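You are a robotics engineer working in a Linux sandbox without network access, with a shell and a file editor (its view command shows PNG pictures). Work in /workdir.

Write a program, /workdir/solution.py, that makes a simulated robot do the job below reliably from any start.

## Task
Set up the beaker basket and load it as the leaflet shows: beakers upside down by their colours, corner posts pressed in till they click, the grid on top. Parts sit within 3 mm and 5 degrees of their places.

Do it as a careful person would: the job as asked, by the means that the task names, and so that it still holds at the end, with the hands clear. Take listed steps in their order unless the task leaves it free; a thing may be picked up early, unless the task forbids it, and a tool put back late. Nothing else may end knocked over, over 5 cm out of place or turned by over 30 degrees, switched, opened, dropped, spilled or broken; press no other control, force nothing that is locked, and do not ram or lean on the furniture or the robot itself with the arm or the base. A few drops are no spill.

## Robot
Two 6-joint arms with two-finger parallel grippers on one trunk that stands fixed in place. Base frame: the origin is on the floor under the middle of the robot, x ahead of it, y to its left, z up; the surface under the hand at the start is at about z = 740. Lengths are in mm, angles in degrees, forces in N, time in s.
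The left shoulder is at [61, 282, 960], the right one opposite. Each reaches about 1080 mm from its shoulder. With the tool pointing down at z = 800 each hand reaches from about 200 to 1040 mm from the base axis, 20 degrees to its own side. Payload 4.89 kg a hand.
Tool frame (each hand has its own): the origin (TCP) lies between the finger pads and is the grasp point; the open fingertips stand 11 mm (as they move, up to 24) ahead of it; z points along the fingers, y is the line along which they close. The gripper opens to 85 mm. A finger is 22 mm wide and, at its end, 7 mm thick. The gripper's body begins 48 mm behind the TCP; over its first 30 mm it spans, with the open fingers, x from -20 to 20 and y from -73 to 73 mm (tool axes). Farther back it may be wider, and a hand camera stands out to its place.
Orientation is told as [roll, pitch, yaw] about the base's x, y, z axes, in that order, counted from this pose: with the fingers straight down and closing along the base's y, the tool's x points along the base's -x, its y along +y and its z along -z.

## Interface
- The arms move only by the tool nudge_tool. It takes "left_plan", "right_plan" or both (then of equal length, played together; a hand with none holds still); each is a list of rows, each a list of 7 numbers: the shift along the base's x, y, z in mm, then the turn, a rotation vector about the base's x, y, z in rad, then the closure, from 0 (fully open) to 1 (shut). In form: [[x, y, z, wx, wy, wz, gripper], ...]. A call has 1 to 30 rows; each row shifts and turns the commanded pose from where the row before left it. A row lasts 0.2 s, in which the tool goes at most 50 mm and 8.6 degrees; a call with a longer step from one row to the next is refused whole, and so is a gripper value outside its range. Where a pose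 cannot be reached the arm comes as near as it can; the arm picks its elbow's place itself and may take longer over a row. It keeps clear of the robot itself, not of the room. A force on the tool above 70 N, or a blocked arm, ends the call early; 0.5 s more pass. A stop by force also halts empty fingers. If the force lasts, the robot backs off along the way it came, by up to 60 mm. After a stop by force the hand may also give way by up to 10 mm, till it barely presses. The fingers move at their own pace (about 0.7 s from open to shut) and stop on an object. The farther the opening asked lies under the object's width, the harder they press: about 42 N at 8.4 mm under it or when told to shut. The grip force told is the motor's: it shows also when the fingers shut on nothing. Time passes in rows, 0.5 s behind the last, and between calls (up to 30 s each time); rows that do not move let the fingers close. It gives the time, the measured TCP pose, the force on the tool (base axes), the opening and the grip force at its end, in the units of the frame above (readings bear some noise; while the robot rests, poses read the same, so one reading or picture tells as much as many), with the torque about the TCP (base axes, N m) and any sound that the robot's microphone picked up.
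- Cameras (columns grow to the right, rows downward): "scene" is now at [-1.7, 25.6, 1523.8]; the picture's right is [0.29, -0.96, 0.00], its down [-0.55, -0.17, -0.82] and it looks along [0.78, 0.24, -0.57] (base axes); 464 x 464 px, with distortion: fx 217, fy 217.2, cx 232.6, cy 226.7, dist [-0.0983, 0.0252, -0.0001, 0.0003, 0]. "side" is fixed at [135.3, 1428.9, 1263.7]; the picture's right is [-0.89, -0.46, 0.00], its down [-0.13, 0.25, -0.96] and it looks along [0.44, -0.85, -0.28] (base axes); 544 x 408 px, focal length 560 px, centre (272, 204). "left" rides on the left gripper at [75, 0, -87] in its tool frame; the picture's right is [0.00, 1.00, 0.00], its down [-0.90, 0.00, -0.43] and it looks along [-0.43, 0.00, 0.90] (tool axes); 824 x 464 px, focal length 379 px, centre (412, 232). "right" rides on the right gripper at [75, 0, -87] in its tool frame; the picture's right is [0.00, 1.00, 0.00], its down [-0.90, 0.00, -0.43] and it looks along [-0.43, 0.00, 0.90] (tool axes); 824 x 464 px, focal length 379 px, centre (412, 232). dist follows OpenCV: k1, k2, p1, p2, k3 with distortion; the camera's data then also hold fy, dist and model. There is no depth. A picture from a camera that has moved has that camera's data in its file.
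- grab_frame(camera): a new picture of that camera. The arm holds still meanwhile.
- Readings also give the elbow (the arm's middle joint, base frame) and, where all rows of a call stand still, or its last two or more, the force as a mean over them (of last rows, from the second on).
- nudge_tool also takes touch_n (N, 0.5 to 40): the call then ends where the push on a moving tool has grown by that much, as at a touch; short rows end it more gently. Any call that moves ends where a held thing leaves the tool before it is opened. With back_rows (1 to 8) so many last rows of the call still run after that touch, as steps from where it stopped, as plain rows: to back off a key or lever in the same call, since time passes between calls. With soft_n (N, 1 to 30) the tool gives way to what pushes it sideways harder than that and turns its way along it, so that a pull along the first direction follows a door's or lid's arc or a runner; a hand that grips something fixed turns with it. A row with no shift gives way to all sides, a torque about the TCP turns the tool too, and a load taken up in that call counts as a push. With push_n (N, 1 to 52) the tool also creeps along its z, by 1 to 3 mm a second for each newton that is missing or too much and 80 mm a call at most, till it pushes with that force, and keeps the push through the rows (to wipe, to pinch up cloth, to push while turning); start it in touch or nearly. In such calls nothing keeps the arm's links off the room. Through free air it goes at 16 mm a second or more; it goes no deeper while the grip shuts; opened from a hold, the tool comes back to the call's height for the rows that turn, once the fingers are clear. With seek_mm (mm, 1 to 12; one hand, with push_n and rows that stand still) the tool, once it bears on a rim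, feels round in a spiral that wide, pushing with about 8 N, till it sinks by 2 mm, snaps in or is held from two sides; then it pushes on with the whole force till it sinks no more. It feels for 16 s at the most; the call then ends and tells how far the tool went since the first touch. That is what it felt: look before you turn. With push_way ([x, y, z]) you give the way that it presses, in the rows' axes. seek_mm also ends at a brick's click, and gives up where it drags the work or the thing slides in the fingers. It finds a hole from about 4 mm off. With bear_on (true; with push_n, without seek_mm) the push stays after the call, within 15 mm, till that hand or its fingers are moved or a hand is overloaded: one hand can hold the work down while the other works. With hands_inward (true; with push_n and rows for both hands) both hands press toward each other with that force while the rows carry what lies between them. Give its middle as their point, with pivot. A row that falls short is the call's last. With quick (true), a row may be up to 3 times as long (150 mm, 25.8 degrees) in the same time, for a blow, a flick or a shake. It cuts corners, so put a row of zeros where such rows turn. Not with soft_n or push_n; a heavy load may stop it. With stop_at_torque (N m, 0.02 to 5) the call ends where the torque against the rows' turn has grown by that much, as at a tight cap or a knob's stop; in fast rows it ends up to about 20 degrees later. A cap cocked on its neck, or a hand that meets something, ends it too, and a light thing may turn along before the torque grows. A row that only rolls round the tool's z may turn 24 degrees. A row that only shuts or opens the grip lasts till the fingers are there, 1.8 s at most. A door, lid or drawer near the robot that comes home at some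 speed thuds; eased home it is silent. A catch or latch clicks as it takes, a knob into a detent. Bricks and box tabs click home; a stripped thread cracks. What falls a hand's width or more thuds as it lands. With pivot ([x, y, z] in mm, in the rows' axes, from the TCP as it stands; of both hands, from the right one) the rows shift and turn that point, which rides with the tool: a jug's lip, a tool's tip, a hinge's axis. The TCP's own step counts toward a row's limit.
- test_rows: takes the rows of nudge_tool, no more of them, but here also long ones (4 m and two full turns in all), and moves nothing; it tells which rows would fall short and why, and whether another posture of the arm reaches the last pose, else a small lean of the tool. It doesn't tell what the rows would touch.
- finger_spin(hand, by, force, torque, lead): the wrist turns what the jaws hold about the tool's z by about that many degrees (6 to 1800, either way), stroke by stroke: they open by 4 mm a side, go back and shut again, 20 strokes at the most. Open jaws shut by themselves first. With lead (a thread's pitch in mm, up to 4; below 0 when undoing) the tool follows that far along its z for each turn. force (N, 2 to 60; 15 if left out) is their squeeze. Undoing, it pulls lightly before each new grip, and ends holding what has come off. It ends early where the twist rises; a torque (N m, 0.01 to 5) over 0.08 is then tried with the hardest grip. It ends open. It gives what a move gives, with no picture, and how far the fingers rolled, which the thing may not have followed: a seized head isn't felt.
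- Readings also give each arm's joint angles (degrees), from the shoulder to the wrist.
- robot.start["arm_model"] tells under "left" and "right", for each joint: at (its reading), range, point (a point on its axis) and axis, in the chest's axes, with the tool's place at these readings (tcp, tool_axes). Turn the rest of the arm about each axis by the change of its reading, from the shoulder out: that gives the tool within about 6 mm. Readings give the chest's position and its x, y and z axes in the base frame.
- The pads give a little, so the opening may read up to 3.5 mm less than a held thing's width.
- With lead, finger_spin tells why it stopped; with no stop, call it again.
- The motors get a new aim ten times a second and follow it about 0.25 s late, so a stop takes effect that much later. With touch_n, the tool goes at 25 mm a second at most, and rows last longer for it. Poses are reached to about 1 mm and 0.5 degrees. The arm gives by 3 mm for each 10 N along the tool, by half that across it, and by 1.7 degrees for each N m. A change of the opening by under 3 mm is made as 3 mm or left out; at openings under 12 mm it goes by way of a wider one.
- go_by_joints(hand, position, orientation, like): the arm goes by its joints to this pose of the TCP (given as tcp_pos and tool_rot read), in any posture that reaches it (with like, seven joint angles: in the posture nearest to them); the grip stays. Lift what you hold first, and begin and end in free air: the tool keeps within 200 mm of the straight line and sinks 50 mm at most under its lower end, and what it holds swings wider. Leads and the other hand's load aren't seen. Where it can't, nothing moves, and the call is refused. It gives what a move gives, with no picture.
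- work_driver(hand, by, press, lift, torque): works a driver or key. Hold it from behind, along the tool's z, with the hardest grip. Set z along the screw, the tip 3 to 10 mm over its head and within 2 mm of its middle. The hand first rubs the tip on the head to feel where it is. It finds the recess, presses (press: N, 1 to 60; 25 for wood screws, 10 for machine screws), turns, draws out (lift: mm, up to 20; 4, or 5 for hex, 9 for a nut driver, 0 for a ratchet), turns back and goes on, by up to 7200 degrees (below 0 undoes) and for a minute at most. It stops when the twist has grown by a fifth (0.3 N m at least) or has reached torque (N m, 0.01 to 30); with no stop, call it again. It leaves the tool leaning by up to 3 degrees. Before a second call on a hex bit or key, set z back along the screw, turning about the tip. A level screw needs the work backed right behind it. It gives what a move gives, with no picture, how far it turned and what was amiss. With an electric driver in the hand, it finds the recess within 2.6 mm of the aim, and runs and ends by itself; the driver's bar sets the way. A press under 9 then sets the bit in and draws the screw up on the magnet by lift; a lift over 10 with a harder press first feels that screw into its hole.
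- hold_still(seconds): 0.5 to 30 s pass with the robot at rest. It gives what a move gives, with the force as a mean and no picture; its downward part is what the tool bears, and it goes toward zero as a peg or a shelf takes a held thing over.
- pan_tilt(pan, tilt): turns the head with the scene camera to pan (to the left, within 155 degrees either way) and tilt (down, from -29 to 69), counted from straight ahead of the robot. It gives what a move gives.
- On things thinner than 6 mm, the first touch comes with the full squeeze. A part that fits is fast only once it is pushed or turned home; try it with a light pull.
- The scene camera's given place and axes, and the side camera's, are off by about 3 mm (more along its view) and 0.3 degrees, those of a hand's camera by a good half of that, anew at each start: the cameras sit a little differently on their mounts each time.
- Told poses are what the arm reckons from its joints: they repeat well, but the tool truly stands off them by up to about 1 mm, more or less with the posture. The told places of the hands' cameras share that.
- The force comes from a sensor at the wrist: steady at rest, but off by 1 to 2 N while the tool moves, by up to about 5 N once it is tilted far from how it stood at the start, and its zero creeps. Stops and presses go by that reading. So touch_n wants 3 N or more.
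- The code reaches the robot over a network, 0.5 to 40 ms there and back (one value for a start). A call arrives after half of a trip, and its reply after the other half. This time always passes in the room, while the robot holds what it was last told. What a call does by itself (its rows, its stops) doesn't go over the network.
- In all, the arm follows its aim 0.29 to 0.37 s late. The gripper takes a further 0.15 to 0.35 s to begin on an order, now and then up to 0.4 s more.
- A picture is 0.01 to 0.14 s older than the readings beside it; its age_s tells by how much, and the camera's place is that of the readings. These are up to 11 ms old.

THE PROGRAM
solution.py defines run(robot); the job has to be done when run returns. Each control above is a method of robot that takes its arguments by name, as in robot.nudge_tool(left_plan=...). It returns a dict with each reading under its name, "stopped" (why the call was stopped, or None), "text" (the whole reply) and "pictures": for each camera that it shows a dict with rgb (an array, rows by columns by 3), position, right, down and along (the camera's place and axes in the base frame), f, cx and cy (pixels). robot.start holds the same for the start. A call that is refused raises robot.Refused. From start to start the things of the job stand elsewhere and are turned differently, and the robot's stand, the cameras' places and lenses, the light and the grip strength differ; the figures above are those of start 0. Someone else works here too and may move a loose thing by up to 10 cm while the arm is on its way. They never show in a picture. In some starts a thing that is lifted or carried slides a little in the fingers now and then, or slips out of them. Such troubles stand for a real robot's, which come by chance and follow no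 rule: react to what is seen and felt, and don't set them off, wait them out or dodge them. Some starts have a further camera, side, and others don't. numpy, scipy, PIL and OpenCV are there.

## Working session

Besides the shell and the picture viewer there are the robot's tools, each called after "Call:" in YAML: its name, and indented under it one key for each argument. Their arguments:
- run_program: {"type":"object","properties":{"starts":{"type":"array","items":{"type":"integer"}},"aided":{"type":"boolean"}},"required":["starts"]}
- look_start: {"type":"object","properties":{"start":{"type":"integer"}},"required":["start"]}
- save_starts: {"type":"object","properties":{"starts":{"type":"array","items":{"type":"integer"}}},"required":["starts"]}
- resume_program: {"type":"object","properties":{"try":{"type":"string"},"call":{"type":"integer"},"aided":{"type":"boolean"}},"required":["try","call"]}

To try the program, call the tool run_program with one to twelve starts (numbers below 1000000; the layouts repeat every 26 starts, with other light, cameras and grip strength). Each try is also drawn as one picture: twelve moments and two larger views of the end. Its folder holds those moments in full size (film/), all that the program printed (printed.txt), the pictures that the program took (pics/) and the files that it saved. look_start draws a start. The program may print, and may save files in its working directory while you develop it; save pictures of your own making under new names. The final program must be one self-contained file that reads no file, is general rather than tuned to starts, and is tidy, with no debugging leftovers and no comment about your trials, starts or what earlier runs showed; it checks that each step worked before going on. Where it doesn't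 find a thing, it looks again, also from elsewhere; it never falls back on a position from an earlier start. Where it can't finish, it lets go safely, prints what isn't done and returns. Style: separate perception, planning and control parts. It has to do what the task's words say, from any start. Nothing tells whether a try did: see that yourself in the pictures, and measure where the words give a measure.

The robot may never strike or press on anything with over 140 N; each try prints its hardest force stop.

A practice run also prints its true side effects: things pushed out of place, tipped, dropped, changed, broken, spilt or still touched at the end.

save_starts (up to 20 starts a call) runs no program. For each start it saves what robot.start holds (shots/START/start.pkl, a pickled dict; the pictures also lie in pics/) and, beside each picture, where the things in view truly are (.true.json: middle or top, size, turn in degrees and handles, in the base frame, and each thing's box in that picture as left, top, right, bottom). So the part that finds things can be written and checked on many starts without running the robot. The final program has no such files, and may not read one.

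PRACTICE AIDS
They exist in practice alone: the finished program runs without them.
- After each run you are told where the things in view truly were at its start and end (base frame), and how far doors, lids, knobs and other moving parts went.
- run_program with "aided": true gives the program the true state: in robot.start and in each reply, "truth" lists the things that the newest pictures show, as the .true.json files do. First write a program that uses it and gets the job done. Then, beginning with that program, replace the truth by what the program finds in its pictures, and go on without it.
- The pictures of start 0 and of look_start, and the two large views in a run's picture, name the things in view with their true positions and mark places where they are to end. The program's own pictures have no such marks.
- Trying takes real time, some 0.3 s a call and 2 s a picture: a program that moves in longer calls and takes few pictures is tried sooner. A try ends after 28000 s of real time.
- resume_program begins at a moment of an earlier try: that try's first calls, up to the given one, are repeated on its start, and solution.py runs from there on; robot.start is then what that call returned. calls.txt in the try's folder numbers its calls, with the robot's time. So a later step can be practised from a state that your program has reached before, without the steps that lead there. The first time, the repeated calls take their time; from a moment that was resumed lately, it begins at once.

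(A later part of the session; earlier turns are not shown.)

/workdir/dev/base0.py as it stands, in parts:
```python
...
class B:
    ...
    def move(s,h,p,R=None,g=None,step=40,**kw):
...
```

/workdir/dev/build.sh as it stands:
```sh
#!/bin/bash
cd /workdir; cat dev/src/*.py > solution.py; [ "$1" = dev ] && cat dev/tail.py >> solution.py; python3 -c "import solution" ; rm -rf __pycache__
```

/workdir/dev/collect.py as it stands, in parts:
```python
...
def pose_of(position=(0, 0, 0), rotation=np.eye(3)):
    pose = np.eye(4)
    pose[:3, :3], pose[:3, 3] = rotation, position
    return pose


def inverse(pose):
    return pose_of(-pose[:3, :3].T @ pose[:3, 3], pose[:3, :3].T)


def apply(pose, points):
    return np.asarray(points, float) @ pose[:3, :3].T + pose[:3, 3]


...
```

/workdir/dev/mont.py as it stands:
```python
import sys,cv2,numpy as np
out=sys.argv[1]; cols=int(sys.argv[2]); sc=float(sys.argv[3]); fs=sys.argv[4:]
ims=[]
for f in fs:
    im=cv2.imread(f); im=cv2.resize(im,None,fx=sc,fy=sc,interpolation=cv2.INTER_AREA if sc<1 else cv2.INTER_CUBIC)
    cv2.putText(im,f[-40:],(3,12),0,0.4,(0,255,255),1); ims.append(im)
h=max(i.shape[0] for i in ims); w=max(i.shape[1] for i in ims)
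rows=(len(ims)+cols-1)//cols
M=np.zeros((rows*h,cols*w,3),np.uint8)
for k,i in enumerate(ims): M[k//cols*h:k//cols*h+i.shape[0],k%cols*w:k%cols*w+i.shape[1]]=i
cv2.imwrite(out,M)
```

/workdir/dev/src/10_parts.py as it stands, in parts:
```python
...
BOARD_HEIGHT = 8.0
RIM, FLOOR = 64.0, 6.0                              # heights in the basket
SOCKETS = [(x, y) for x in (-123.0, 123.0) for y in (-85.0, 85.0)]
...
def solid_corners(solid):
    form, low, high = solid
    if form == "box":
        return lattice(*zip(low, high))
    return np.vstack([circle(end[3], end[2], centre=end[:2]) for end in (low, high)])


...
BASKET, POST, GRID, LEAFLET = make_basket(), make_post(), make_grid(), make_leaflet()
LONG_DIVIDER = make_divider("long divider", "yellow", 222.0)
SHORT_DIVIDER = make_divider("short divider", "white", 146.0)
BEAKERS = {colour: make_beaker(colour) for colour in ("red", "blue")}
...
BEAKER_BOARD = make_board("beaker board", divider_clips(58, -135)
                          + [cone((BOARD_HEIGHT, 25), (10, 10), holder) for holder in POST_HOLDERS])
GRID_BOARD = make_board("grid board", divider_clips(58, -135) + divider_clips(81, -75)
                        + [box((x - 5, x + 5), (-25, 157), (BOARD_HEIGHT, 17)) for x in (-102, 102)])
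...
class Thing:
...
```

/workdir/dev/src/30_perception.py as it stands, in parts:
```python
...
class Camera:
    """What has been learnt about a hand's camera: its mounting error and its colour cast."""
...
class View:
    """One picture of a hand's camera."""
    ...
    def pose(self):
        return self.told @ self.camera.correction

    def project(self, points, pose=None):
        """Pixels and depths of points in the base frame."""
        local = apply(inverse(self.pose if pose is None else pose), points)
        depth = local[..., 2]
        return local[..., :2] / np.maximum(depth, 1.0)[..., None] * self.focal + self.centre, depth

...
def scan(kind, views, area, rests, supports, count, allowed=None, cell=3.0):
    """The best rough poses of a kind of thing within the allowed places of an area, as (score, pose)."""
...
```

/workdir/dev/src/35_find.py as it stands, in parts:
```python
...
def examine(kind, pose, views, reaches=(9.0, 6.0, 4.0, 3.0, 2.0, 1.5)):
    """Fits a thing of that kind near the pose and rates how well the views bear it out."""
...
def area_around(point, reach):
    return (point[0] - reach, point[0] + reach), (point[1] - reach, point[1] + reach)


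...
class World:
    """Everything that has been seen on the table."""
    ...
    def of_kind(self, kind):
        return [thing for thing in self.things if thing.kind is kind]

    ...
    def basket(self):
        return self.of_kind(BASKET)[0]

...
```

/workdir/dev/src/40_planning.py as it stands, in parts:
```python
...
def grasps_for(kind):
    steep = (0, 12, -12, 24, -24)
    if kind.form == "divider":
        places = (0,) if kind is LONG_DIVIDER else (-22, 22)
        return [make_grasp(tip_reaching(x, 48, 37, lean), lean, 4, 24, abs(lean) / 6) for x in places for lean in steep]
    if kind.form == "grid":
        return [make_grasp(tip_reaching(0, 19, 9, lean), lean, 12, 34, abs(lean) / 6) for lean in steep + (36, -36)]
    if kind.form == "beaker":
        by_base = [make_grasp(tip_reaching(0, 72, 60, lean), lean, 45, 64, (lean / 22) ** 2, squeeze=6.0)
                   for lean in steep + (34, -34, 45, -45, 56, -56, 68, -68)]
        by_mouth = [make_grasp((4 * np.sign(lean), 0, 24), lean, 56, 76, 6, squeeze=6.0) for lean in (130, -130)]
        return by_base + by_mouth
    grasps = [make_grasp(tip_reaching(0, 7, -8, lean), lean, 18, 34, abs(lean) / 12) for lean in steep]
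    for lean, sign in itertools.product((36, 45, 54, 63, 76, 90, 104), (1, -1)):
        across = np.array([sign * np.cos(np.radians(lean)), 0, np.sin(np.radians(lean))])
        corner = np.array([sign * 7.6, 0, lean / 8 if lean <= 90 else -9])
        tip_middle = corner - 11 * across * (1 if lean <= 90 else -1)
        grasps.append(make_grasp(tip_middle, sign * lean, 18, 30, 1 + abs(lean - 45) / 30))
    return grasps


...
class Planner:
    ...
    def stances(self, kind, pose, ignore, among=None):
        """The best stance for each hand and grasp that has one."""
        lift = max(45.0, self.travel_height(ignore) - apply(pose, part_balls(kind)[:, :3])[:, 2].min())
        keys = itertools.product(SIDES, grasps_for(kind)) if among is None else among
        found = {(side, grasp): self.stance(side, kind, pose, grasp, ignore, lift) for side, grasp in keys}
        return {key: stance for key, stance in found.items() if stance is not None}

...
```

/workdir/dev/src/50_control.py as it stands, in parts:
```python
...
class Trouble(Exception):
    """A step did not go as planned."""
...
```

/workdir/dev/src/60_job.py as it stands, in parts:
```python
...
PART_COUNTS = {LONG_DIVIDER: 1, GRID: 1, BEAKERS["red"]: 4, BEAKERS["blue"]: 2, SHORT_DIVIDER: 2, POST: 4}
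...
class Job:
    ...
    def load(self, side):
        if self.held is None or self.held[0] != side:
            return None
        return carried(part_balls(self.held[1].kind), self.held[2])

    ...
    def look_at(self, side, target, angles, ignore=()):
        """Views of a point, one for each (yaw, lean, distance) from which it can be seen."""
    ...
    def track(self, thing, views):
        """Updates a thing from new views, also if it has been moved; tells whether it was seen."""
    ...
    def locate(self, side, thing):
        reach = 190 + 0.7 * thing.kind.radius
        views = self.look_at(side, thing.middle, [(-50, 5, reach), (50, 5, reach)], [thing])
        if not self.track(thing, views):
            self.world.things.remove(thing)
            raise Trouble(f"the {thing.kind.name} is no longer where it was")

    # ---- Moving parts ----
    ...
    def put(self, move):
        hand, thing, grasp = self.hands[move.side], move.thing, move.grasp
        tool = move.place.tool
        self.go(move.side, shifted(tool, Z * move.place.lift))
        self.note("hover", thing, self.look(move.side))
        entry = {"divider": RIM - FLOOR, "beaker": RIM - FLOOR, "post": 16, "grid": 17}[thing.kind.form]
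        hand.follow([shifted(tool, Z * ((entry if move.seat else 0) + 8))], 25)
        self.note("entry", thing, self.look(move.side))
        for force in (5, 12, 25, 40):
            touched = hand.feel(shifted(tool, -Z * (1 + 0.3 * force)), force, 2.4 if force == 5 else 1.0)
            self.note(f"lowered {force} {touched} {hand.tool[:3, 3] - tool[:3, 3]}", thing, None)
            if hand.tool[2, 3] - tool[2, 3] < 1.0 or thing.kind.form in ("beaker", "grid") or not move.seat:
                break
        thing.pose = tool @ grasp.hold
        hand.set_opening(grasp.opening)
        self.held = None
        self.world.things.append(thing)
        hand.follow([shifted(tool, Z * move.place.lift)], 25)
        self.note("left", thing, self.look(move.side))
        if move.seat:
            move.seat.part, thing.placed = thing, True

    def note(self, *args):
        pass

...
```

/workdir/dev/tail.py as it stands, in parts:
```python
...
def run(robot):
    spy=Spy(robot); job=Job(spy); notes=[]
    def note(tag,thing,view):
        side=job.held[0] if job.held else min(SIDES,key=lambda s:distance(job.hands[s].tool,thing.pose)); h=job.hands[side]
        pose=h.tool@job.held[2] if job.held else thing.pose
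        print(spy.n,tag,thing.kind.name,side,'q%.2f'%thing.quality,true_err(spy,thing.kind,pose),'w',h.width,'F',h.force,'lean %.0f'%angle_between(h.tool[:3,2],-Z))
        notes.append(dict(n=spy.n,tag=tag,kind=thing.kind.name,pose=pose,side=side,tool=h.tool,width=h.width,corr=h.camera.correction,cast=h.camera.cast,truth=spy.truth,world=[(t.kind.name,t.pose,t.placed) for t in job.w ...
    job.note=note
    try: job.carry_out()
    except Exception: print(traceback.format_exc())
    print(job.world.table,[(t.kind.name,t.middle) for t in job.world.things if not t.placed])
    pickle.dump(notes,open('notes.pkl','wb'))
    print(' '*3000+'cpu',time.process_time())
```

```bash
cd /workdir && ls runs/ runs/008_start0 && ls runs/008_start0/pics | head -20 && ls runs/008_start0/pics | wc -l && cut -c1-260 runs/008_start0/printed.txt | tail -40 && cat dev/off.py dev/util.py && cat dev/t_det2.py
```

```text
runs/:
002_start1
004_start0
005_start0
006_start0
006_start1
007_start28
007_start29
007_start33
007_start34
007_start35
007_start36
007_start37
007_start40
007_start42
007_start47
008_start0

runs/008_start0:
calls.txt
film
film.png
notes.pkl
pics
printed.txt
solution.py
000_left.json
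000_left.png
000_right.json
000_right.png
000_scene.json
000_scene.png
000_side.json
000_side.png
004_right.json
004_right.png
006_right.json
006_right.png
008_right.json
008_right.png
011_right.json
011_right.png
015_left.json
015_left.png
017_left.json
017_left.png
146
135 pregrasp blue beaker left q0.93 (true-est -0.3 -0.9 -0.7 y-0.0 t-0.4) w 63.9 F [ 0.1 -1.9  0.2] lean 12
137 gripped blue beaker left q0.93 (true-est -0.3 0.1 0.3 y-0.0 t-0.4) w 46.9 F [ 0.3 -1.6  0.1] lean 12
141 hover blue beaker left q0.93 (true-est 0.4 -0.4 -0.7 y0.0 t-0.2) w 46.9 F [ 0.6 -2.2 -0.7] lean 12
143 entry blue beaker left q0.93 (true-est 0.1 -0.3 -0.6 y0.0 t-0.3) w 46.9 F [ 0.2 -2.1  0. ] lean 12
144 lowered 5 True [ 0.6 -0.2  2.6] blue beaker left q0.93 (true-est -0.3 -0.0 0.1 y-0.0 t-0.4) w 46.9 F [ 0.7 -2.2  1.1] lean 12
147 left blue beaker left q0.93 (true-est 0.6 -0.3 1.7 y0.0 t-0.1) w 64.9 F [-0.1 -1.9 -0.7] lean 12
154 pregrasp blue beaker left q0.94 (true-est -0.6 -0.2 -0.5 y-0.0 t-0.4) w 64.3 F [-0.9  0.9  0.1] lean 11
156 gripped blue beaker left q0.94 (true-est -0.6 -0.2 0.5 y-0.0 t-0.4) w 47.3 F [-0.3  1.  -0.3] lean 11
160 hover blue beaker left q0.94 (true-est -0.1 -0.3 0.8 y0.0 t0.5) w 47.3 F [-0.5  0.9 -0.7] lean 12
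162 entry blue beaker left q0.94 (true-est -0.7 -0.4 -0.1 y0.0 t0.7) w 47.3 F [-1.2  1.4 -0.9] lean 12
163 lowered 5 True [-0.1  0.1  2.4] blue beaker left q0.94 (true-est -0.2 -0.4 0.3 y0.0 t0.7) w 47.3 F [-0.7  1.2  0.6] lean 12
166 left blue beaker left q0.94 (true-est -0.4 -0.1 1.8 y0.0 t-0.1) w 63.6 F [-0.5  1.4 -1.3] lean 12
173 pregrasp red beaker left q0.90 (true-est -0.4 -0.0 -0.4 y-0.0 t-0.4) w 64.3 F [ 0.5 -2.5  0.1] lean 24
175 gripped red beaker left q0.90 (true-est -0.4 -0.0 0.6 y-0.0 t-0.4) w 47.3 F [ 0.6 -2.5  0. ] lean 25
179 hover red beaker left q0.90 (true-est -0.0 0.0 -0.5 y0.0 t0.7) w 47.3 F [ 1.1 -3.4 -0.5] lean 24
181 entry red beaker left q0.90 (true-est 0.2 0.6 -0.2 y0.0 t0.7) w 47.3 F [ 0.7 -3.   0.3] lean 24
182 lowered 5 True [0.7 0.3 2.7] red beaker left q0.90 (true-est -0.5 0.4 0.1 y0.0 t-0.3) w 47.3 F [ 1.  -3.5  1.7] lean 24
185 left red beaker left q0.90 (true-est 0.4 0.7 1.8 y0.0 t-0.1) w 64.3 F [ 0.5 -3.5 -0.8] lean 24
192 pregrasp red beaker left q0.88 (true-est -0.6 -1.2 -0.4 y0.0 t-0.4) w 64.3 F [ 0.4 -2.8  0. ] lean 24
194 gripped red beaker left q0.88 (true-est 0.4 -0.2 0.6 y0.0 t-0.4) w 46.9 F [ 0.6 -3.   0.5] lean 24
198 hover red beaker left q0.88 (true-est 0.6 0.3 -0.6 y0.0 t0.7) w 46.9 F [ 0.6 -3.2 -0.6] lean 24
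200 entry red beaker left q0.88 (true-est -0.0 0.5 -0.2 y-0.0 t-0.3) w 46.9 F [ 1.2 -2.9 -0.5] lean 24
201 lowered 5 True [0.  0.1 3. ] red beaker left q0.88 (true-est 0.2 -0.3 -0.1 y-0.0 t-0.3) w 46.9 F [ 0.4 -3.1  0.3] lean 24
204 left red beaker left q0.88 (true-est 0.4 -0.1 1.8 y-0.0 t-0.1) w 64.9 F [ 0.8 -3.2 -0.7] lean 24
Traceback (most recent call last):
  File "solution.py", line 1477, in run
    try: job.carry_out()
         ~~~~~~~~~~~~~^^
  File "solution.py", line 1436, in carry_out
    self.do_step(seats)
    ~~~~~~~~~~~~^^^^^^^
  File "solution.py", line 1428, in do_step
    self.locate(move.side, move.thing)
    ~~~~~~~~~~~^^^^^^^^^^^^^^^^^^^^^^^
  File "solution.py", line 1372, in locate
    raise Trouble(f"the {thing.kind.name} is no longer where it was")
<run_path>.Trouble: the red beaker is no longer where it was

((np.float64(565.0), np.float64(1195.0)), (np.float64(-420.0), np.float64(855.0))) [('basket', array([795.4, 260.2, 788.8])), ('leaflet', array([1029. ,  362. ,  863.6])), ('hold-down grid', array([830.9, 554.3, 767.3])), ('corner post', array([634.9,  70.9, 7
                                                                                                                                                                                                                                                                    
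import sys,glob,time; sys.path.insert(0,'/workdir/dev')
from util import datasets,dataset
for f in sorted(glob.glob('/workdir/dev/src/[0-6]*.py')): exec(compile(open(f).read(),f,'exec'))
np.set_printoptions(precision=2,suppress=True,linewidth=200)
def views_of(f):
    data,T=dataset(f); cams={s:Camera() for s in SIDES}; V=[]
    for tag,s,tool,w,p in data:
        v=View(p,cams[s],tool,w); v.tag=tag; v.side=s; V.append(v)
    for s in SIDES: balance_colours(cams[s],[v for v in V if v.side==s and v.tag=='survey'])
    return V,cams,T
def overlay(v,things,k=1,crop=None,sharp=False):
    im=cv2.resize(v.rgb[:,:,::-1],None,fx=k,fy=k,interpolation=cv2.INTER_CUBIC)
    for kind,pose in things:
        pts=(top_edges(kind,pose,v) if sharp else outline(kind,pose,v))[0]
        if kind.form=='leaflet': pts=kind.filled
        for p in v.project(apply(pose,pts))[0]:
            if abs(p).max()<3000: cv2.circle(im,tuple(np.round((p+.5)*k-.5).astype(int).tolist()),0 if kind.form!='leaflet' else 2,(255,0,255))
    return im
import cv2,json,numpy as np
def load(f):
    d=json.load(open(f[:-4]+'.json')); d={k:(np.array(v) if isinstance(v,list) else v) for k,v in d.items()}
    d['rgb']=cv2.imread(f)[:,:,::-1].copy(); return d
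def proj(d,P):
    q=(np.asarray(P)-d['position'])@np.array([d['right'],d['down'],d['along']]).T
    return q[...,:2]/q[...,2:]*d['f']+[d['cx']-.5,d['cy']-.5]
def rect(d,o,u,v,ur,vr,k,grid=10,lab=20,gamma=1):
    a=np.arange(ur[0],ur[1],1/k);b=np.arange(vr[0],vr[1],1/k)
    P=np.array(o)+a[None,:,None]*np.array(u)+b[:,None,None]*np.array(v)
    m=proj(d,P).astype(np.float32)
    im=cv2.remap(d['rgb'][:,:,::-1],m[...,0],m[...,1],cv2.INTER_CUBIC)
    im=(255*(im/255.)**gamma).astype(np.uint8)
    o=im.copy()
    for x in range(int(np.ceil(ur[0]/grid))*grid,ur[1],grid):
        cv2.line(o,(int((x-ur[0])*k),0),(int((x-ur[0])*k),9999),(0,255,255) if x%lab else (0,0,255))
    for x in range(int(np.ceil(vr[0]/grid))*grid,vr[1],grid):
        cv2.line(o,(0,int((x-vr[0])*k)),(9999,int((x-vr[0])*k)),(0,255,255) if x%lab else (0,0,255))
    im=cv2.addWeighted(im,.75,o,.25,0)
    for x in range(int(np.ceil(ur[0]/lab))*lab,ur[1],lab): cv2.putText(im,str(x),(int((x-ur[0])*k),10),0,.35,(255,0,255))
    for x in range(int(np.ceil(vr[0]/lab))*lab,vr[1],lab): cv2.putText(im,str(x),(0,int((x-vr[0])*k)),0,.35,(255,0,255))
    return im
import pickle,glob
def datasets():
    return sorted(glob.glob('/workdir/runs/00[67]_*/data.pkl'))
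def dataset(f):
    data,truth=pickle.load(open(f,'rb'))
    for d in data: d[4]['rgb']=cv2.imdecode(d[4]['rgb'],1)
    return data,truth
exec(open('/workdir/dev/t_det.py').read().split("if __name__")[0])
import pickle
for f in datasets():
    V,cams,T=views_of(f); cal,bp=pickle.load(open(f[:-8]+'cal.pkl','rb'))
    for s in SIDES: cams[s].correction=cal[s]
    S=[v for v in V if v.tag in('survey',)]; known=[Thing(BASKET,bp)]; print(f[-11:-9],end=' ')
    LV=[v for v in V if v.tag=='leaflet']; L=find_leaflet(LV); t=[t for t in T if 'leaflet' in t['name']][0]
    print('leaf %.2f'%L.quality,(L.pose[:3,3]+turn(Z,90)@L.pose[:3,0]*96.5-t['centre'])[:2].round(),round(heading(L.pose[:3,0])-t['yaw']),''.join(c[0] for c in read_leaflet(L,LV[0]) or '?'),end=' ')
    for kind,n,name in((LONG_DIVIDER,1,'long'),(SHORT_DIVIDER,2,'short'),(GRID,1,'hold'),(BEAKERS['red'],4,'juice'),(BEAKERS['blue'],2,'juice'),(POST,4,'post')):
        t0=time.time(); th=detect(kind,S,WORK_AREA,n+1,known,least=0.1)
        es=[err(x,T,name) for x in th[:n]]; nums=np.array([[float(a.strip('()ytq')) for a in e.split()] for e in es])
        print('|',name,len(th[:n]),'d%.1f y%.0f t%.0f q%.2f/%.2f'%(abs(nums[:,:3]).max(),abs(nums[:,3]).max(),abs(nums[:,4]).max(),nums[:,5].min(),th[n].quality if len(th)>n else 0),'%.0fs'%(time.time()-t0),end=' ')
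    print(flush=True)
```

```bash
cd /workdir && cut -c1-700 dev/list.txt | head -30; head -c 1500 runs/008_start0/calls.txt
```

```text
== 0 [699.3, 288.5, 1036.4] [542.9, -139.2, 1096.3] [16.9, 35.0] [-0.1, -0.1, 960.0] ['scene', 'right', 'left', 'side']
    beaker basket [795.0, 260.0, 772.0] [270.0, 194.0, 64.0] -90.0 0 [740.0, 804.0] 
    beaker basket grid board [765.0, 555.0, 752.0] [280.0, 330.0, 24.0] -91.0 0 [740.0, 764.0] 
    corner post [634.0, 71.0, 757.0] [18.0, 18.0, 68.0] 19.0 90 [746.0, 767.0] 
    corner post [655.0, -39.0, 757.0] [18.0, 18.0, 68.0] -2.0 90 [746.0, 767.0] 
    corner post [667.0, -177.0, 757.0] [18.0, 18.0, 68.0] 12.0 90 [746.0, 767.0] 
    corner post [728.0, -15.0, 757.0] [18.0, 18.0, 68.0] -51.0 90 [746.0, 767.0] 
    hold-down grid [831.0, 554.0, 770.0] [267.0, 191.0, 27.0] -91.0 0 [757.0, 784.0] 
    juice beaker [774.0, 45.0, 790.0] [58.0, 58.0, 85.0] -83.0 0 [748.0, 833.0] 
    juice beaker [785.0, -47.0, 790.0] [58.0, 58.0, 85.0] -83.0 0 [748.0, 833.0] 
    juice beaker [794.0, -184.0, 790.0] [58.0, 58.0, 85.0] 31.0 0 [748.0, 833.0] 
    juice beaker [883.0, -57.0, 790.0] [58.0, 58.0, 85.0] -69.0 0 [748.0, 833.0] 
    juice beaker [889.0, 65.0, 790.0] [58.0, 58.0, 85.0] -6.0 0 [748.0, 833.0] 
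    juice beaker [909.0, -145.0, 790.0] [58.0, 58.0, 85.0] -103.0 0 [748.0, 833.0] 
    long divider [690.0, 557.0, 776.0] [222.0, 4.0, 56.0] -91.0 0 [748.0, 804.0] 
    short divider [626.0, -65.0, 776.0] [146.0, 4.0, 56.0] -83.0 0 [748.0, 804.0] 
    short divider [630.0, 559.0, 776.0] [146.0, 4.0, 56.0] -91.0 0 [748.0, 804.0] 
== 1 [681.8, 391.5, 1032.3] [550.5, -103.9, 1096.9] [17.6, 46.8] [0.1, 0.0, 960.1] ['scene', 'right', 'left', 'side']
    beaker basket [809.0, 300.0, 772.0] [270.0, 194.0, 64.0] 13.0 0 [740.0, 804.0] 
    beaker basket grid board [825.0, 599.0, 752.0] [280.0, 330.0, 24.0] -90.0 0 [740.0, 764.0] 
    corner post [631.0, -98.0, 750.0]  54.0 96 [735.0, 766.0] 
    corner post [726.0, 60.0, 757.0]  -56.0 90 [746.0, 769.0] 
    corner post [726.0, 121.0, 757.0]  -55.0 90 [746.0, 767.0] 
    corner post [753.0, -2.0, 757.0]  60.0 90 [746.0, 767.0] 
    hold-down grid [891.0, 599.0, 770.0] [267.0, 191.0, 27.0] -90.0 0 [757.0, 784.0] 
    juice beaker [801.0, -93.0, 790.0]  -103.0 0 [748.0, 833.0] 
    juice beaker [845.0, 5.0, 790.0]  -90.0 0 [748.0, 833.0] 
    juice beaker [845.0, 97.0, 790.0]  -90.0 0 [748.0, 833.0] 
    juice beaker [931.0, -101.0, 790.0]  -81.0 0 [748.0, 833.0] 
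    juice beaker [937.0, 5.0, 790.0]  -90.0 0 [748.0, 833.0] 
1 3.0 s nudge_tool
2 5.5 s nudge_tool
3 5.5 s grab_frame
4 8.1 s nudge_tool
5 8.1 s grab_frame
6 10.3 s nudge_tool
7 10.3 s grab_frame
8 12.6 s nudge_tool
9 12.6 s grab_frame
10 15.9 s nudge_tool
11 17.8 s nudge_tool
12 17.8 s grab_frame
13 20.4 s nudge_tool
14 20.4 s grab_frame
15 22.9 s nudge_tool
16 22.9 s grab_frame
17 25.1 s nudge_tool
18 25.1 s grab_frame
19 28.0 s nudge_tool
20 28.0 s grab_frame
21 35.1 s nudge_tool
22 35.1 s grab_frame
23 51.8 s nudge_tool
24 51.8 s grab_frame
25 54.6 s nudge_tool
26 54.6 s grab_frame
27 57.3 s nudge_tool
28 57.4 s grab_frame
29 59.3 s nudge_tool
30 59.3 s grab_frame
31 61.9 s nudge_tool
32 61.9 s grab_frame
33 64.6 s nudge_tool
34 64.6 s grab_frame
35 69.6 s nudge_tool
36 75.3 s nudge_tool
37 75.3 s grab_frame
38 77.6 s nudge_tool
39 77.6 s grab_frame
40 80.0 s nudge_tool
41 80.0 s grab_frame
42 115.0 s nudge_tool
43 117.4 s nudge_tool
44 117.4 s grab_frame
45 121.4 s nudge_tool
46 121.4 s grab_frame
47 123.6 s nudge_tool
48 125.1 s nudge_tool
49 125.1 s grab_frame
50 128.0 s nudge_tool
51 129.7 s nudge_tool
52 131.1 s nudge_tool
53 132.8 s nudge_tool
54 139.6 s nudge_tool
55 141.6 s nudge_tool
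56 141.6 s grab_frame
57 143.1 s nudge_tool
58 143.1 s grab_frame
59 149.5 s nudge_tool
60 151.6 s nudge_tool
61 155.0 s nudge_tool
62 159.1 s nudge_tool
63 161.7 s nudge_tool
64 163.7 s nudge_tool
65 163.7 s grab_frame
66 166.9 s nudge_tool
67 166.9 s grab_frame
68 171.0 s nudge_tool
69 171.0 s grab_frame
70 175.3 s nudge_tool
71 176.7 s nudg
```

```bash
cd /workdir && tail -2 runs/008_start0/printed.txt | head -1 | cut -c1-1500; python3 -c "
import pickle,numpy as np
np.set_printoptions(precision=1,suppress=True)
N=pickle.load(open('runs/008_start0/notes.pkl','rb'))
for k,p,pl in N[0]['world']: print(k,p[:3,3],p[:3,2])
prev=None
for n in N:
    b=[(tuple(np.round(t['centre'][:2]))) for t in n['truth'] if t['name']=='juice beaker' and t['centre'][1]<130]
    if b!=prev: print(n['n'],n['tag'],n['kind'],n['side'],[(int(x),int(y)) for x,y in b]); prev=b
"; ls runs/008_start0/pics | tail -6
```

```text
((np.float64(565.0), np.float64(1195.0)), (np.float64(-420.0), np.float64(855.0))) [('basket', array([795.4, 260.2, 788.8])), ('leaflet', array([1029. ,  362. ,  863.6])), ('hold-down grid', array([830.9, 554.3, 767.3])), ('corner post', array([634.9,  70.9, 754. ])), ('corner post', array([ 669.8, -178.5,  751.9])), ('corner post', array([655.8, -39. , 756.1])), ('corner post', array([728.6, -14.2, 756.6])), ('beaker board', array([760.9, -49.1, 748. ])), ('grid board', array([765.5, 556.7, 748. ]))]
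basket [795.5 260.3 739.8] [-0. -0.  1.]
leaflet [963.4 358.6 740. ] [-0.9 -0.   0.5]
long divider [690.3 557.8 748.8] [ 0. -0.  1.]
hold-down grid [830.9 554.3 757.3] [-0. -0.  1.]
red beaker [ 911.1 -144.2  747.5] [-0.  0.  1.]
red beaker [ 795.6 -183.7  747.8] [-0. -0.  1.]
red beaker [884.7 -56.8 747.6] [-0.  0.  1.]
red beaker [888.9  65.6 747.9] [-0.  0.  1.]
blue beaker [774.9  45.7 747.2] [ 0. -0.  1.]
blue beaker [785.4 -46.  748. ] [ 0. -0.  1.]
short divider [629.9 559.6 750.4] [-0.  0.  1.]
short divider [628.1 -66.3 741. ] [ 0. -0.  1.]
corner post [634.9  70.9 754. ] [-0.3  0.9 -0. ]
corner post [ 669.8 -178.5  751.9] [-0.2  1.  -0. ]
corner post [655.8 -39.  756.1] [0. 1. 0.]
corner post [728.6 -14.2 756.6] [ 0.8  0.6 -0. ]
beaker board [760.9 -49.1 740. ] [0. 0. 1.]
grid board [765.5 556.7 740. ] [0. 0. 1.]
49 pregrasp long divider left [(883, -57), (774, 45), (794, -184), (909, -145), (785, -47), (889, 65)]
122 hover red beaker left [(883, -57), (774, 45), (794, -184), (909, -145), (785, -47)]
137 gripped blue beaker left [(883, -57), (774, 45), (794, -184), (909, -145), (785, -46)]
141 hover blue beaker left [(883, -57), (774, 45), (794, -184), (909, -145)]
160 hover blue beaker left [(883, -57), (794, -184), (909, -145)]
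179 hover red beaker left [(794, -184), (909, -145)]
194 gripped red beaker left [(795, -183), (909, -145)]
198 hover red beaker left [(909, -145)]
237_left.json
237_left.png
239_left.json
239_left.png
241_left.json
241_left.png
```

```bash
cd /workdir && python3 dev/mont.py /tmp/m.png 2 1 runs/008_start0/pics/239_left.png runs/008_start0/pics/241_left.png; tail -12 runs/008_start0/calls.txt
```

```text
197 462.8 s nudge_tool
198 462.8 s grab_frame
199 464.3 s nudge_tool
200 464.3 s grab_frame
201 470.7 s nudge_tool
202 472.4 s nudge_tool
203 474.3 s nudge_tool
204 474.3 s grab_frame
205 478.8 s nudge_tool
206 478.8 s grab_frame
207 483.0 s nudge_tool
208 483.0 s grab_frame
```

View /tmp/m.png

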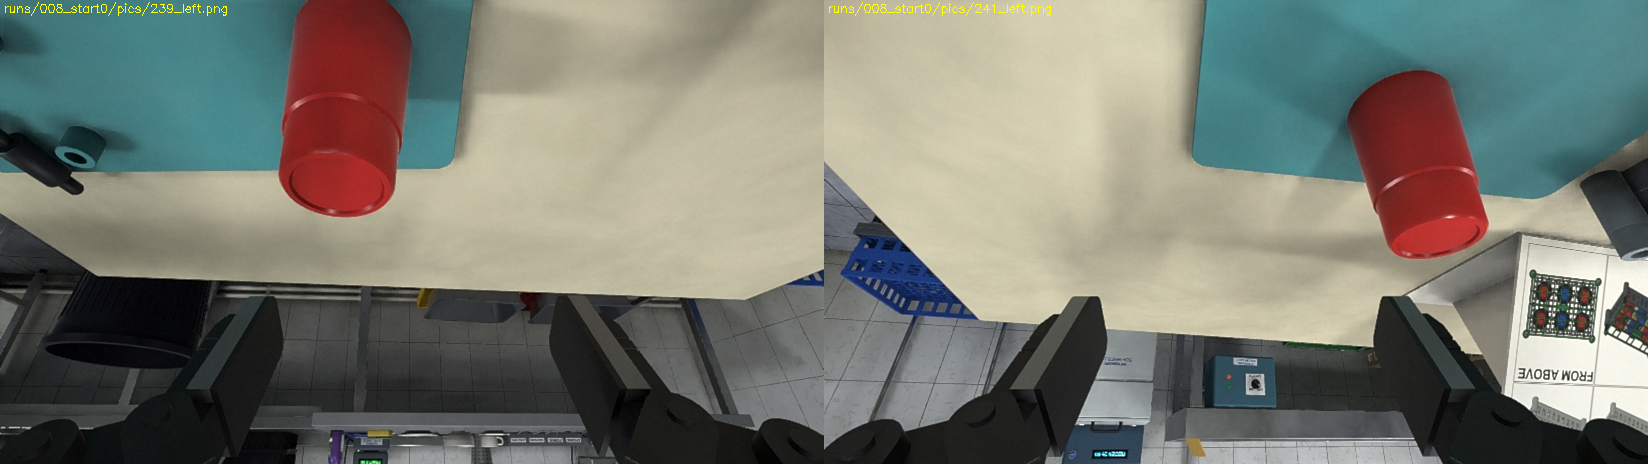

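```bash
cd /workdir && cat runs/008_start0/pics/239_left.json; echo; cat >> dev/off.py <<'EOF'
import util,pickle,os
CAM_R=np.array([[0,1,0],[-0.9026,0,-0.4305],[-0.4305,0,0.9026]]).T
KINDS={k.name:k for k in [BASKET,POST,GRID,LEAFLET,LONG_DIVIDER,SHORT_DIVIDER,BEAKER_BOARD,GRID_BOARD,*BEAKERS.values()]}
def pic_view(path,cam,width=85):
    p=util.load(path); R=np.array([p[k] for k in('right','down','along')]).T
    tool=pose_of(p['position'],Rotation.from_matrix(R).as_matrix())@inverse(pose_of((75,0,-87),Rotation.from_matrix(CAM_R).as_matrix()))
    return View(p,cam,tool,width)
def world_of(note):
    w=World(); w.things=[Thing(KINDS[k],p,placed=pl) for k,p,pl in note['world']]; return w
EOF
cat > /tmp/t1.py <<'EOF'
exec(open('/workdir/dev/off.py').read())
N=pickle.load(open('/workdir/runs/008_start0/notes.pkl','rb')); n=N[-1]
cam=Camera(); cam.correction=n['corr']; cam.cast=n['cast']
V=[pic_view('/workdir/runs/008_start0/pics/%d_left.png'%i,cam) for i in(239,241)]
w=world_of(n); k=BEAKERS['red']
for rests in (k.rests,k.rests[:1]):
  for s,p in scan(k,V,area_around((909,-145),130),rests,(745,),10):
    t=examine(k,p,V); print(round(s,2),apply(p,k.middle),p[:3,2],t.middle,t.pose[:3,2],t.quality)
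  print()
EOF
python3 /tmp/t1.py
```

```text
{"position": [891.1, 39.4, 922.3], "right": [0.994, 0.1095, 0.0034], "down": [0.0508, -0.489, 0.8709], "along": [0.0969, -0.8654, -0.4915], "f": 379.3, "cx": 412.0, "cy": 232.0, "age_s": 0.038}
0.52 [878.  -50.  787.5] [0. 0. 1.] [873.34 -49.39 784.57] [0.07 0.04 1.  ] 0.41704929093702126
0.22 [ 866.   -122.    770.81] [-0.17  0.98 -0.07] [ 868.89 -121.2   766.49] [-0.09  1.   -0.01] 0.08461328203898358

0.52 [878.  -50.  787.5] [0. 0. 1.] [873.34 -49.39 784.57] [0.07 0.04 1.  ] 0.41704929093702126
0.2 [914.  -17.  787.5] [0. 0. 1.] [908.94 -15.29 784.77] [-0.02  0.02  1.  ] 0.0760521204513911
```

```bash
cd /workdir && cat >> /tmp/t1.py <<'EOF'
for v in V:
  for s,p in scan(k,[v],area_around((909,-145),130),k.rests[:1],(748,),2):
    t=examine(k,p,[v]); print(round(s,2),apply(p,k.middle),p[:3,2],t.middle,t.pose[:3,2],t.quality)
t=examine(k,pose_of((861,-61,748)),V); print(t.middle,t.quality)
for sup in (745,748):
  print([(round(s,2),apply(p,k.middle)) for s,p in scan(k,V,area_around((909,-145),130),k.rests[:1],(sup,),10)])
EOF
python3 /tmp/t1.py | tail -8
```

```text
0.2 [914.  -17.  787.5] [0. 0. 1.] [908.94 -15.29 784.77] [-0.02  0.02  1.  ] 0.0760521204513911

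0.54 [872.  -86.  790.5] [0. 0. 1.] [874.06 -83.08 790.18] [0. 0. 1.] 0.9365231575284686
0.53 [869.  -56.  790.5] [0. 0. 1.] [860.79 -60.55 790.95] [-0.01 -0.01  1.  ] 0.9450086789616083
0.27 [911.  -17.  790.5] [0. 0. 1.] [907.24 -16.67 786.55] [0.   0.04 1.  ] 0.23176708305724944
[860.   -61.38 791.5 ] 0.4616775712069734
[(0.52, array([878. , -50. , 787.5])), (0.2, array([914. , -17. , 787.5]))]
[(0.54, array([872. , -53. , 790.5]))]
```

```bash
cd /workdir && sed -i 's/RIM, FLOOR = 64.0, 6.0 /RIM, FLOOR = 64.0, 8.0 /' dev/src/10_parts.py && sed -i 's/lean), lean, 45, 64,/lean), lean, 46, 64,/' dev/src/40_planning.py && python3 - <<'EOF'
p='/workdir/dev/src/60_job.py'; s=open(p).read()
s=s.replace("""        views = self.look_at(side, thing.middle, [(-50, 5, reach), (50, 5, reach)], [thing])
        if not self.track(thing, views):
            self.world.things.remove(thing)
            raise Trouble(f"the {thing.kind.name} is no longer where it was")
""","""        for factor in (1, 1.4):
            views = self.look_at(side, thing.middle, [(-50, 5, reach * factor), (50, 5, reach * factor)], [thing])
            if self.track(thing, views):
                return
        self.world.things.remove(thing)
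        raise Trouble(f"the {thing.kind.name} is no longer where it was")
""")
s=s.replace("for force in (5, 12, 25, 40):","for force in (5, 12, 20, 30, 40):").replace("""if hand.tool[2, 3] - tool[2, 3] < 1.0 or thing.kind.form in ("beaker", "grid") or not move.seat:""","""if thing.kind.form != "post" or not move.seat or np.linalg.norm(hand.force) > 35:""")
open(p,'w').write(s)
p='/workdir/dev/tail.py'; s=open(p).read()
s=s.replace("print(job.world.table,[(t.kind.name,t.middle) for t in job.world.things if not t.placed])","print([(t.kind.name,*map(int,t.middle)) for t in job.world.things if not t.placed and t.kind in PART_COUNTS])")
open(p,'w').write(s)
EOF
dev/build.sh dev
```

```text
(no output)
```

Call:
run_program:
  starts: [0]
  aided: true

```text
start 0: the program ran to its end; ended at 599 s after 264 calls; force stops 0; side effects: none; picture: runs/009_start0/film.png
truly, at the start (base frame, mm): beaker basket middle [795.0, 260.0, 772.0], turned -90.0 degrees; long divider middle [690.0, 557.0, 776.0], turned -91.0 degrees; short divider middle [630.0, 559.0, 776.0], turned -91.0 degrees; short divider middle [626.0, -65.0, 776.0], turned -83.0 degrees; juice beaker middle [883.0, -57.0, 790.0], turned -69.0 degrees; juice beaker middle [774.0, 45.0, 790.0], turned -83.0 degrees; juice beaker middle [794.0, -184.0, 790.0], turned 31.0 degrees; juice beaker middle [909.0, -145.0, 790.0], turned -103.0 degrees; juice beaker middle [785.0, -47.0, 790.0], turned -83.0 degrees; juice beaker middle [889.0, 65.0, 790.0], turned -6.0 degrees; hold-down grid middle [831.0, 554.0, 770.0], turned -91.0 degrees; corner post middle [634.0, 71.0, 757.0], turned 19.0 degrees; corner post middle [728.0, -15.0, 757.0], turned -51.0 degrees; corner post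 middle [655.0, -39.0, 757.0], turned -2.0 degrees; corner post middle [667.0, -177.0, 757.0], turned 12.0 degrees; beaker basket grid board middle [765.0, 555.0, 752.0], turned -91.0 degrees
truly, at the end (base frame, mm): beaker basket middle [796.0, 260.0, 772.0], turned -90.0 degrees; long divider middle [796.0, 261.0, 776.0], turned 90.0 degrees; short divider middle [796.0, 298.0, 776.0], turned 180.0 degrees; short divider middle [795.0, 222.0, 776.0], turned 0.0 degrees; juice beaker middle [834.0, 337.0, 790.0], turned -4.0 degrees; juice beaker middle [834.0, 261.0, 790.0], turned -20.0 degrees; juice beaker middle [757.0, 185.0, 790.0], turned 74.0 degrees; juice beaker middle [758.0, 337.0, 790.0], turned -22.0 degrees; juice beaker middle [757.0, 260.0, 790.0], turned -12.0 degrees; juice beaker middle [834.0, 185.0, 790.0], turned 56.0 degrees; hold-down grid middle [831.0, 554.0, 770.0], turned -91.0 degrees; corner post middle [710.0, 137.0, 822.0], turned -136.0 degrees; corner post middle [711.0, 383.0, 822.0], turned -161.0 degrees; corner post middle [655.0, -39.0, 757.0], turned -2.0 degrees; corner post middle [667.0, -177.0, 757.0], turned 12.0 degrees; beaker basket grid board middle [765.0, 555.0, 752.0], turned -91.0 degrees
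                                                                                                                                                                                                                                                                                                                                                                                                                                                                                                                                                                                                                                                                                                                                                                                                                                                                                                                                                                                                                                                                                                                                                                                                                                                                                                                                                                                                                                                                                                                                                                                                                                                                                                                                                                                                                                                                                                                                                                                                                                                                                                                                                                                                                                                                                                                                                                                                                                                                                                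                                                                                  cpu 129.592249711
```

```bash
cd /workdir && grep -n -A60 'pregrasp corner' runs/009_start0/printed.txt | cut -c1-220 | head -60
```

```text
55:224 pregrasp corner post right q0.65 (true-est -0.2 -0.1 -0.3 y-0.5 t0.4) w 29.6 F [ 2.9  2.5 -1. ] lean 45
56-226 gripped corner post right q0.65 (true-est -0.2 -0.1 -0.3 y-0.5 t0.4) w 17.7 F [ 3.2  1.4 -1.2] lean 45
57-230 hover corner post right q0.65 (true-est 0.6 0.7 0.0 y0.0 t-0.2) w 17.7 F [-0.7 -2.  -1. ] lean 45
58-232 entry corner post right q0.65 (true-est 0.1 0.6 0.0 y0.0 t-0.2) w 17.7 F [-1.  -2.1 -1.1] lean 45
59-233 lowered 5 True [ 0.2 -0.4  1.3] corner post right q0.65 (true-est 0.4 -0.1 -0.5 y0.0 t0.8) w 17.7 F [-0.2 -1.7  0.4] lean 45
60-234 lowered 12 False [ 0.  -0.6  0.8] corner post right q0.65 (true-est 0.4 -0.0 -0.3 y0.0 t-0.9) w 17.7 F [-1.3 -3.   9.7] lean 46
61-235 lowered 20 False [-0.2 -0.6  0.7] corner post right q0.65 (true-est 0.6 -0.1 -0.2 y0.0 t-0.1) w 17.7 F [-1.3 -3.2 13.2] lean 46
62-   # 236 ['heard: snap'] ['heard']
63-236 lowered 30 False [-0.3 -1.  -0.7] corner post right q0.65 (true-est -0.4 0.4 0.1 y0.0 t-1.3) w 17.7 F [-2.7 -6.1 16.8] lean 46
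64-237 lowered 40 False [-0.3 -1.  -0.8] corner post right q0.65 (true-est -0.4 0.3 0.1 y0.0 t-1.5) w 17.7 F [-5.6 -7.6 21.7] lean 47
65-240 left corner post right q0.65 (true-est -0.4 -0.4 -0.2 y0.0 t-0.1) w 29.6 F [-0.2 -2.2 -1.3] lean 45
66:248 pregrasp corner post left q0.63 (true-est -0.8 -0.9 -0.4 y0.2 t0.3) w 30.3 F [ 1.8 -1.8  2.6] lean 45
67-250 gripped corner post left q0.63 (true-est -0.8 0.1 -0.4 y0.2 t0.3) w 17.7 F [ 1.5 -1.   3.3] lean 45
68-254 hover corner post left q0.63 (true-est 0.5 0.2 -0.6 y-0.0 t-0.3) w 17.7 F [-0.5  0.1 -0.5] lean 45
69-256 entry corner post left q0.63 (true-est 0.7 0.3 -1.5 y-0.0 t-0.3) w 17.7 F [-0.5 -0.3 -0.6] lean 45
70-257 lowered 5 True [0.1 0.4 1.9] corner post left q0.63 (true-est 0.4 -0.7 -1.4 y0.0 t0.8) w 17.7 F [-0.6 -0.1  0.8] lean 45
71-   # 258 ['heard: snap'] ['heard']
72-258 lowered 12 True [-0.2 -0.3  0.3] corner post left q0.63 (true-est 0.6 -0.0 -0.9 y0.0 t-0.5) w 17.7 F [-0.3 -0.9 -2.1] lean 46
73-259 lowered 20 False [-0.2 -0.3  0.3] corner post left q0.63 (true-est -0.4 0.0 -0.9 y0.0 t-0.5) w 17.7 F [-2.3 -0.1 13.7] lean 46
74-260 lowered 30 False [-0.3 -0.3  0.1] corner post left q0.63 (true-est -0.4 -0.0 -0.8 y0.0 t-1.0) w 17.7 F [-1.7 -0.1 20.5] lean 46
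75-261 lowered 40 False [-0.3 -0.3 -0.1] corner post left q0.63 (true-est 0.5 -0.1 -0.7 y0.0 t-1.3) w 17.7 F [-3.2 -0.2 25.5] lean 46
76-264 left corner post left q0.63 (true-est 0.5 -0.4 -0.4 y0.0 t-0.1) w 30.3 F [-0.7 -0.5 -1.3] lean 45
77-Traceback (most recent call last):
78-  File "solution.py", line 1479, in run
79-    try: job.carry_out()
80-         ~~~~~~~~~~~~~^^
81-  File "solution.py", line 1438, in carry_out
82-    self.do_step(seats)
83-    ~~~~~~~~~~~~^^^^^^^
84-  File "solution.py", line 1429, in do_step
85-    raise Trouble("no way")
86-<run_path>.Trouble: no way
87-
88-[('hold-down grid', 831, 554, 768), ('corner post', 655, -38, 756), ('corner post', 668, -176, 756)]
89-                                                                                                                                                                                                                         
```

```bash
cd /workdir && cat > /tmp/t2.py <<'EOF'
exec(open('/workdir/dev/off.py').read())
N=pickle.load(open('/workdir/runs/009_start0/notes.pkl','rb')); n=N[-1]
w=world_of(n); w.table=((565,1195),(-420,855)); P=Planner(w)
def nm(key): 
    R=inverse(key[1].hold)[:3,2]; return key[0][0]+'%d'%round(np.degrees(np.arctan2(R[0],-R[2])))
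for t in w.of_kind(POST):
    print(t.middle,t.pose[:3,2],{nm(k):round(float(s.cost),1) for k,s in P.stances(POST,t.pose,[t]).items()})
for so in SOCKETS:
    p=w.basket.pose@pose_of((*so,82)); print(p[:3,3],{nm(k):round(float(s.cost),1) for k,s in P.stances(POST,p,[]).items()})
EOF
python3 /tmp/t2.py
```

```text
[655.78 -38.6  756.75] [ 0.04  1.   -0.01] {}
[ 668.1  -176.95  756.14] [-0.21  0.98 -0.  ] {}
[710.38 137.43 822.23] [-0. -0.  1.] {'l0': 0.0, 'l12': 0.0, 'l-12': 0.0, 'l24': 0.0, 'l-24': 0.0, 'l36': 0.0, 'l-36': 0.1, 'l45': 0.4, 'l-45': 0.8, 'l54': 1.2, 'l-54': 1.6, 'l63': 1.7, 'l-63': 3.0, 'r0': 0.0, 'r12': 0.0, 'r-12': 0.6, 'r24': 0.0, 'r-24': 0.7, 'r36': 0.0, 'r-36': 0.6, 'r45': 0.4, 'r-45': 1.2, 'r54': 1.2, 'r-54': 2.5, 'r63': 1.7, 'r-63': 3.2}
[710.5  383.43 822.39] [-0. -0.  1.] {'l0': 0.0, 'l12': 0.0, 'l-12': 0.0, 'l24': 0.0, 'l-24': 0.0, 'l36': 0.0, 'l-36': 0.0, 'l45': 0.4, 'l-45': 0.4, 'l54': 1.2, 'l-54': 1.3, 'l63': 1.7, 'l-63': 1.8, 'r36': 0.2, 'r-36': 1.6, 'r45': 0.4, 'r-45': 1.8, 'r54': 1.2, 'r-54': 2.7, 'r63': 1.7, 'r-63': 3.2}
[880.38 137.34 822.34] {'l0': 0.1, 'l12': 0.1, 'l-12': 0.8, 'l24': 0.1, 'l-24': 0.8, 'l36': 0.1, 'l-36': 0.7, 'l45': 0.7, 'l-45': 1.5, 'l54': 1.7, 'l-54': 2.6, 'l63': 4.6, 'l-63': 4.7, 'r24': 0.5, 'r-24': 1.9, 'r36': 0.1, 'r-36': 1.2, 'r45': 0.5, 'r-45': 1.5, 'r54': 1.3, 'r-54': 2.5, 'r63': 1.7, 'r-63': 3.2}
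[710.38 137.43 822.23] {}
[880.5  383.34 822.51] {'l0': 0.0, 'l12': 0.0, 'l-12': 0.3, 'l24': 0.0, 'l-24': 0.5, 'l36': 0.0, 'l-36': 0.5, 'l45': 0.6, 'l-45': 0.9, 'l54': 1.5, 'l-54': 2.3, 'l63': 3.2, 'l-63': 3.8}
[710.5  383.43 822.39] {}
```

```bash
cd /workdir && cat > /tmp/t3.py <<'EOF'
exec(open('/workdir/dev/off.py').read())
N=pickle.load(open('/workdir/runs/009_start0/notes.pkl','rb')); n=[n for n in N if n['side']=='right'][-1]
w=world_of(N[0]); cam=Camera(); cam.correction=n['corr']; cam.cast=n['cast']
v=pic_view('/workdir/runs/009_start0/pics/006_right.png',cam)
k=3
im=cv2.resize(v.rgb[:,:,::-1],None,fx=k,fy=k,interpolation=cv2.INTER_CUBIC)
for t in w.things:
    if t.kind in (BEAKER_BOARD,POST):
        for s in t.kind.solids:
            px=(v.project(apply(t.pose,solid_corners(s)))[0]+.5)*k-.5
            cv2.polylines(im,[cv2.convexHull(px.astype(np.int32))],True,(255,0,255))
c=v.project(np.array([680,-50,750]))[0]*k; x,y=c.astype(int)
cv2.imwrite('/tmp/m.png',im[max(0,y-250):y+250,x-650:x+650])
EOF
python3 /tmp/t3.py
```

```text
(no output)
```

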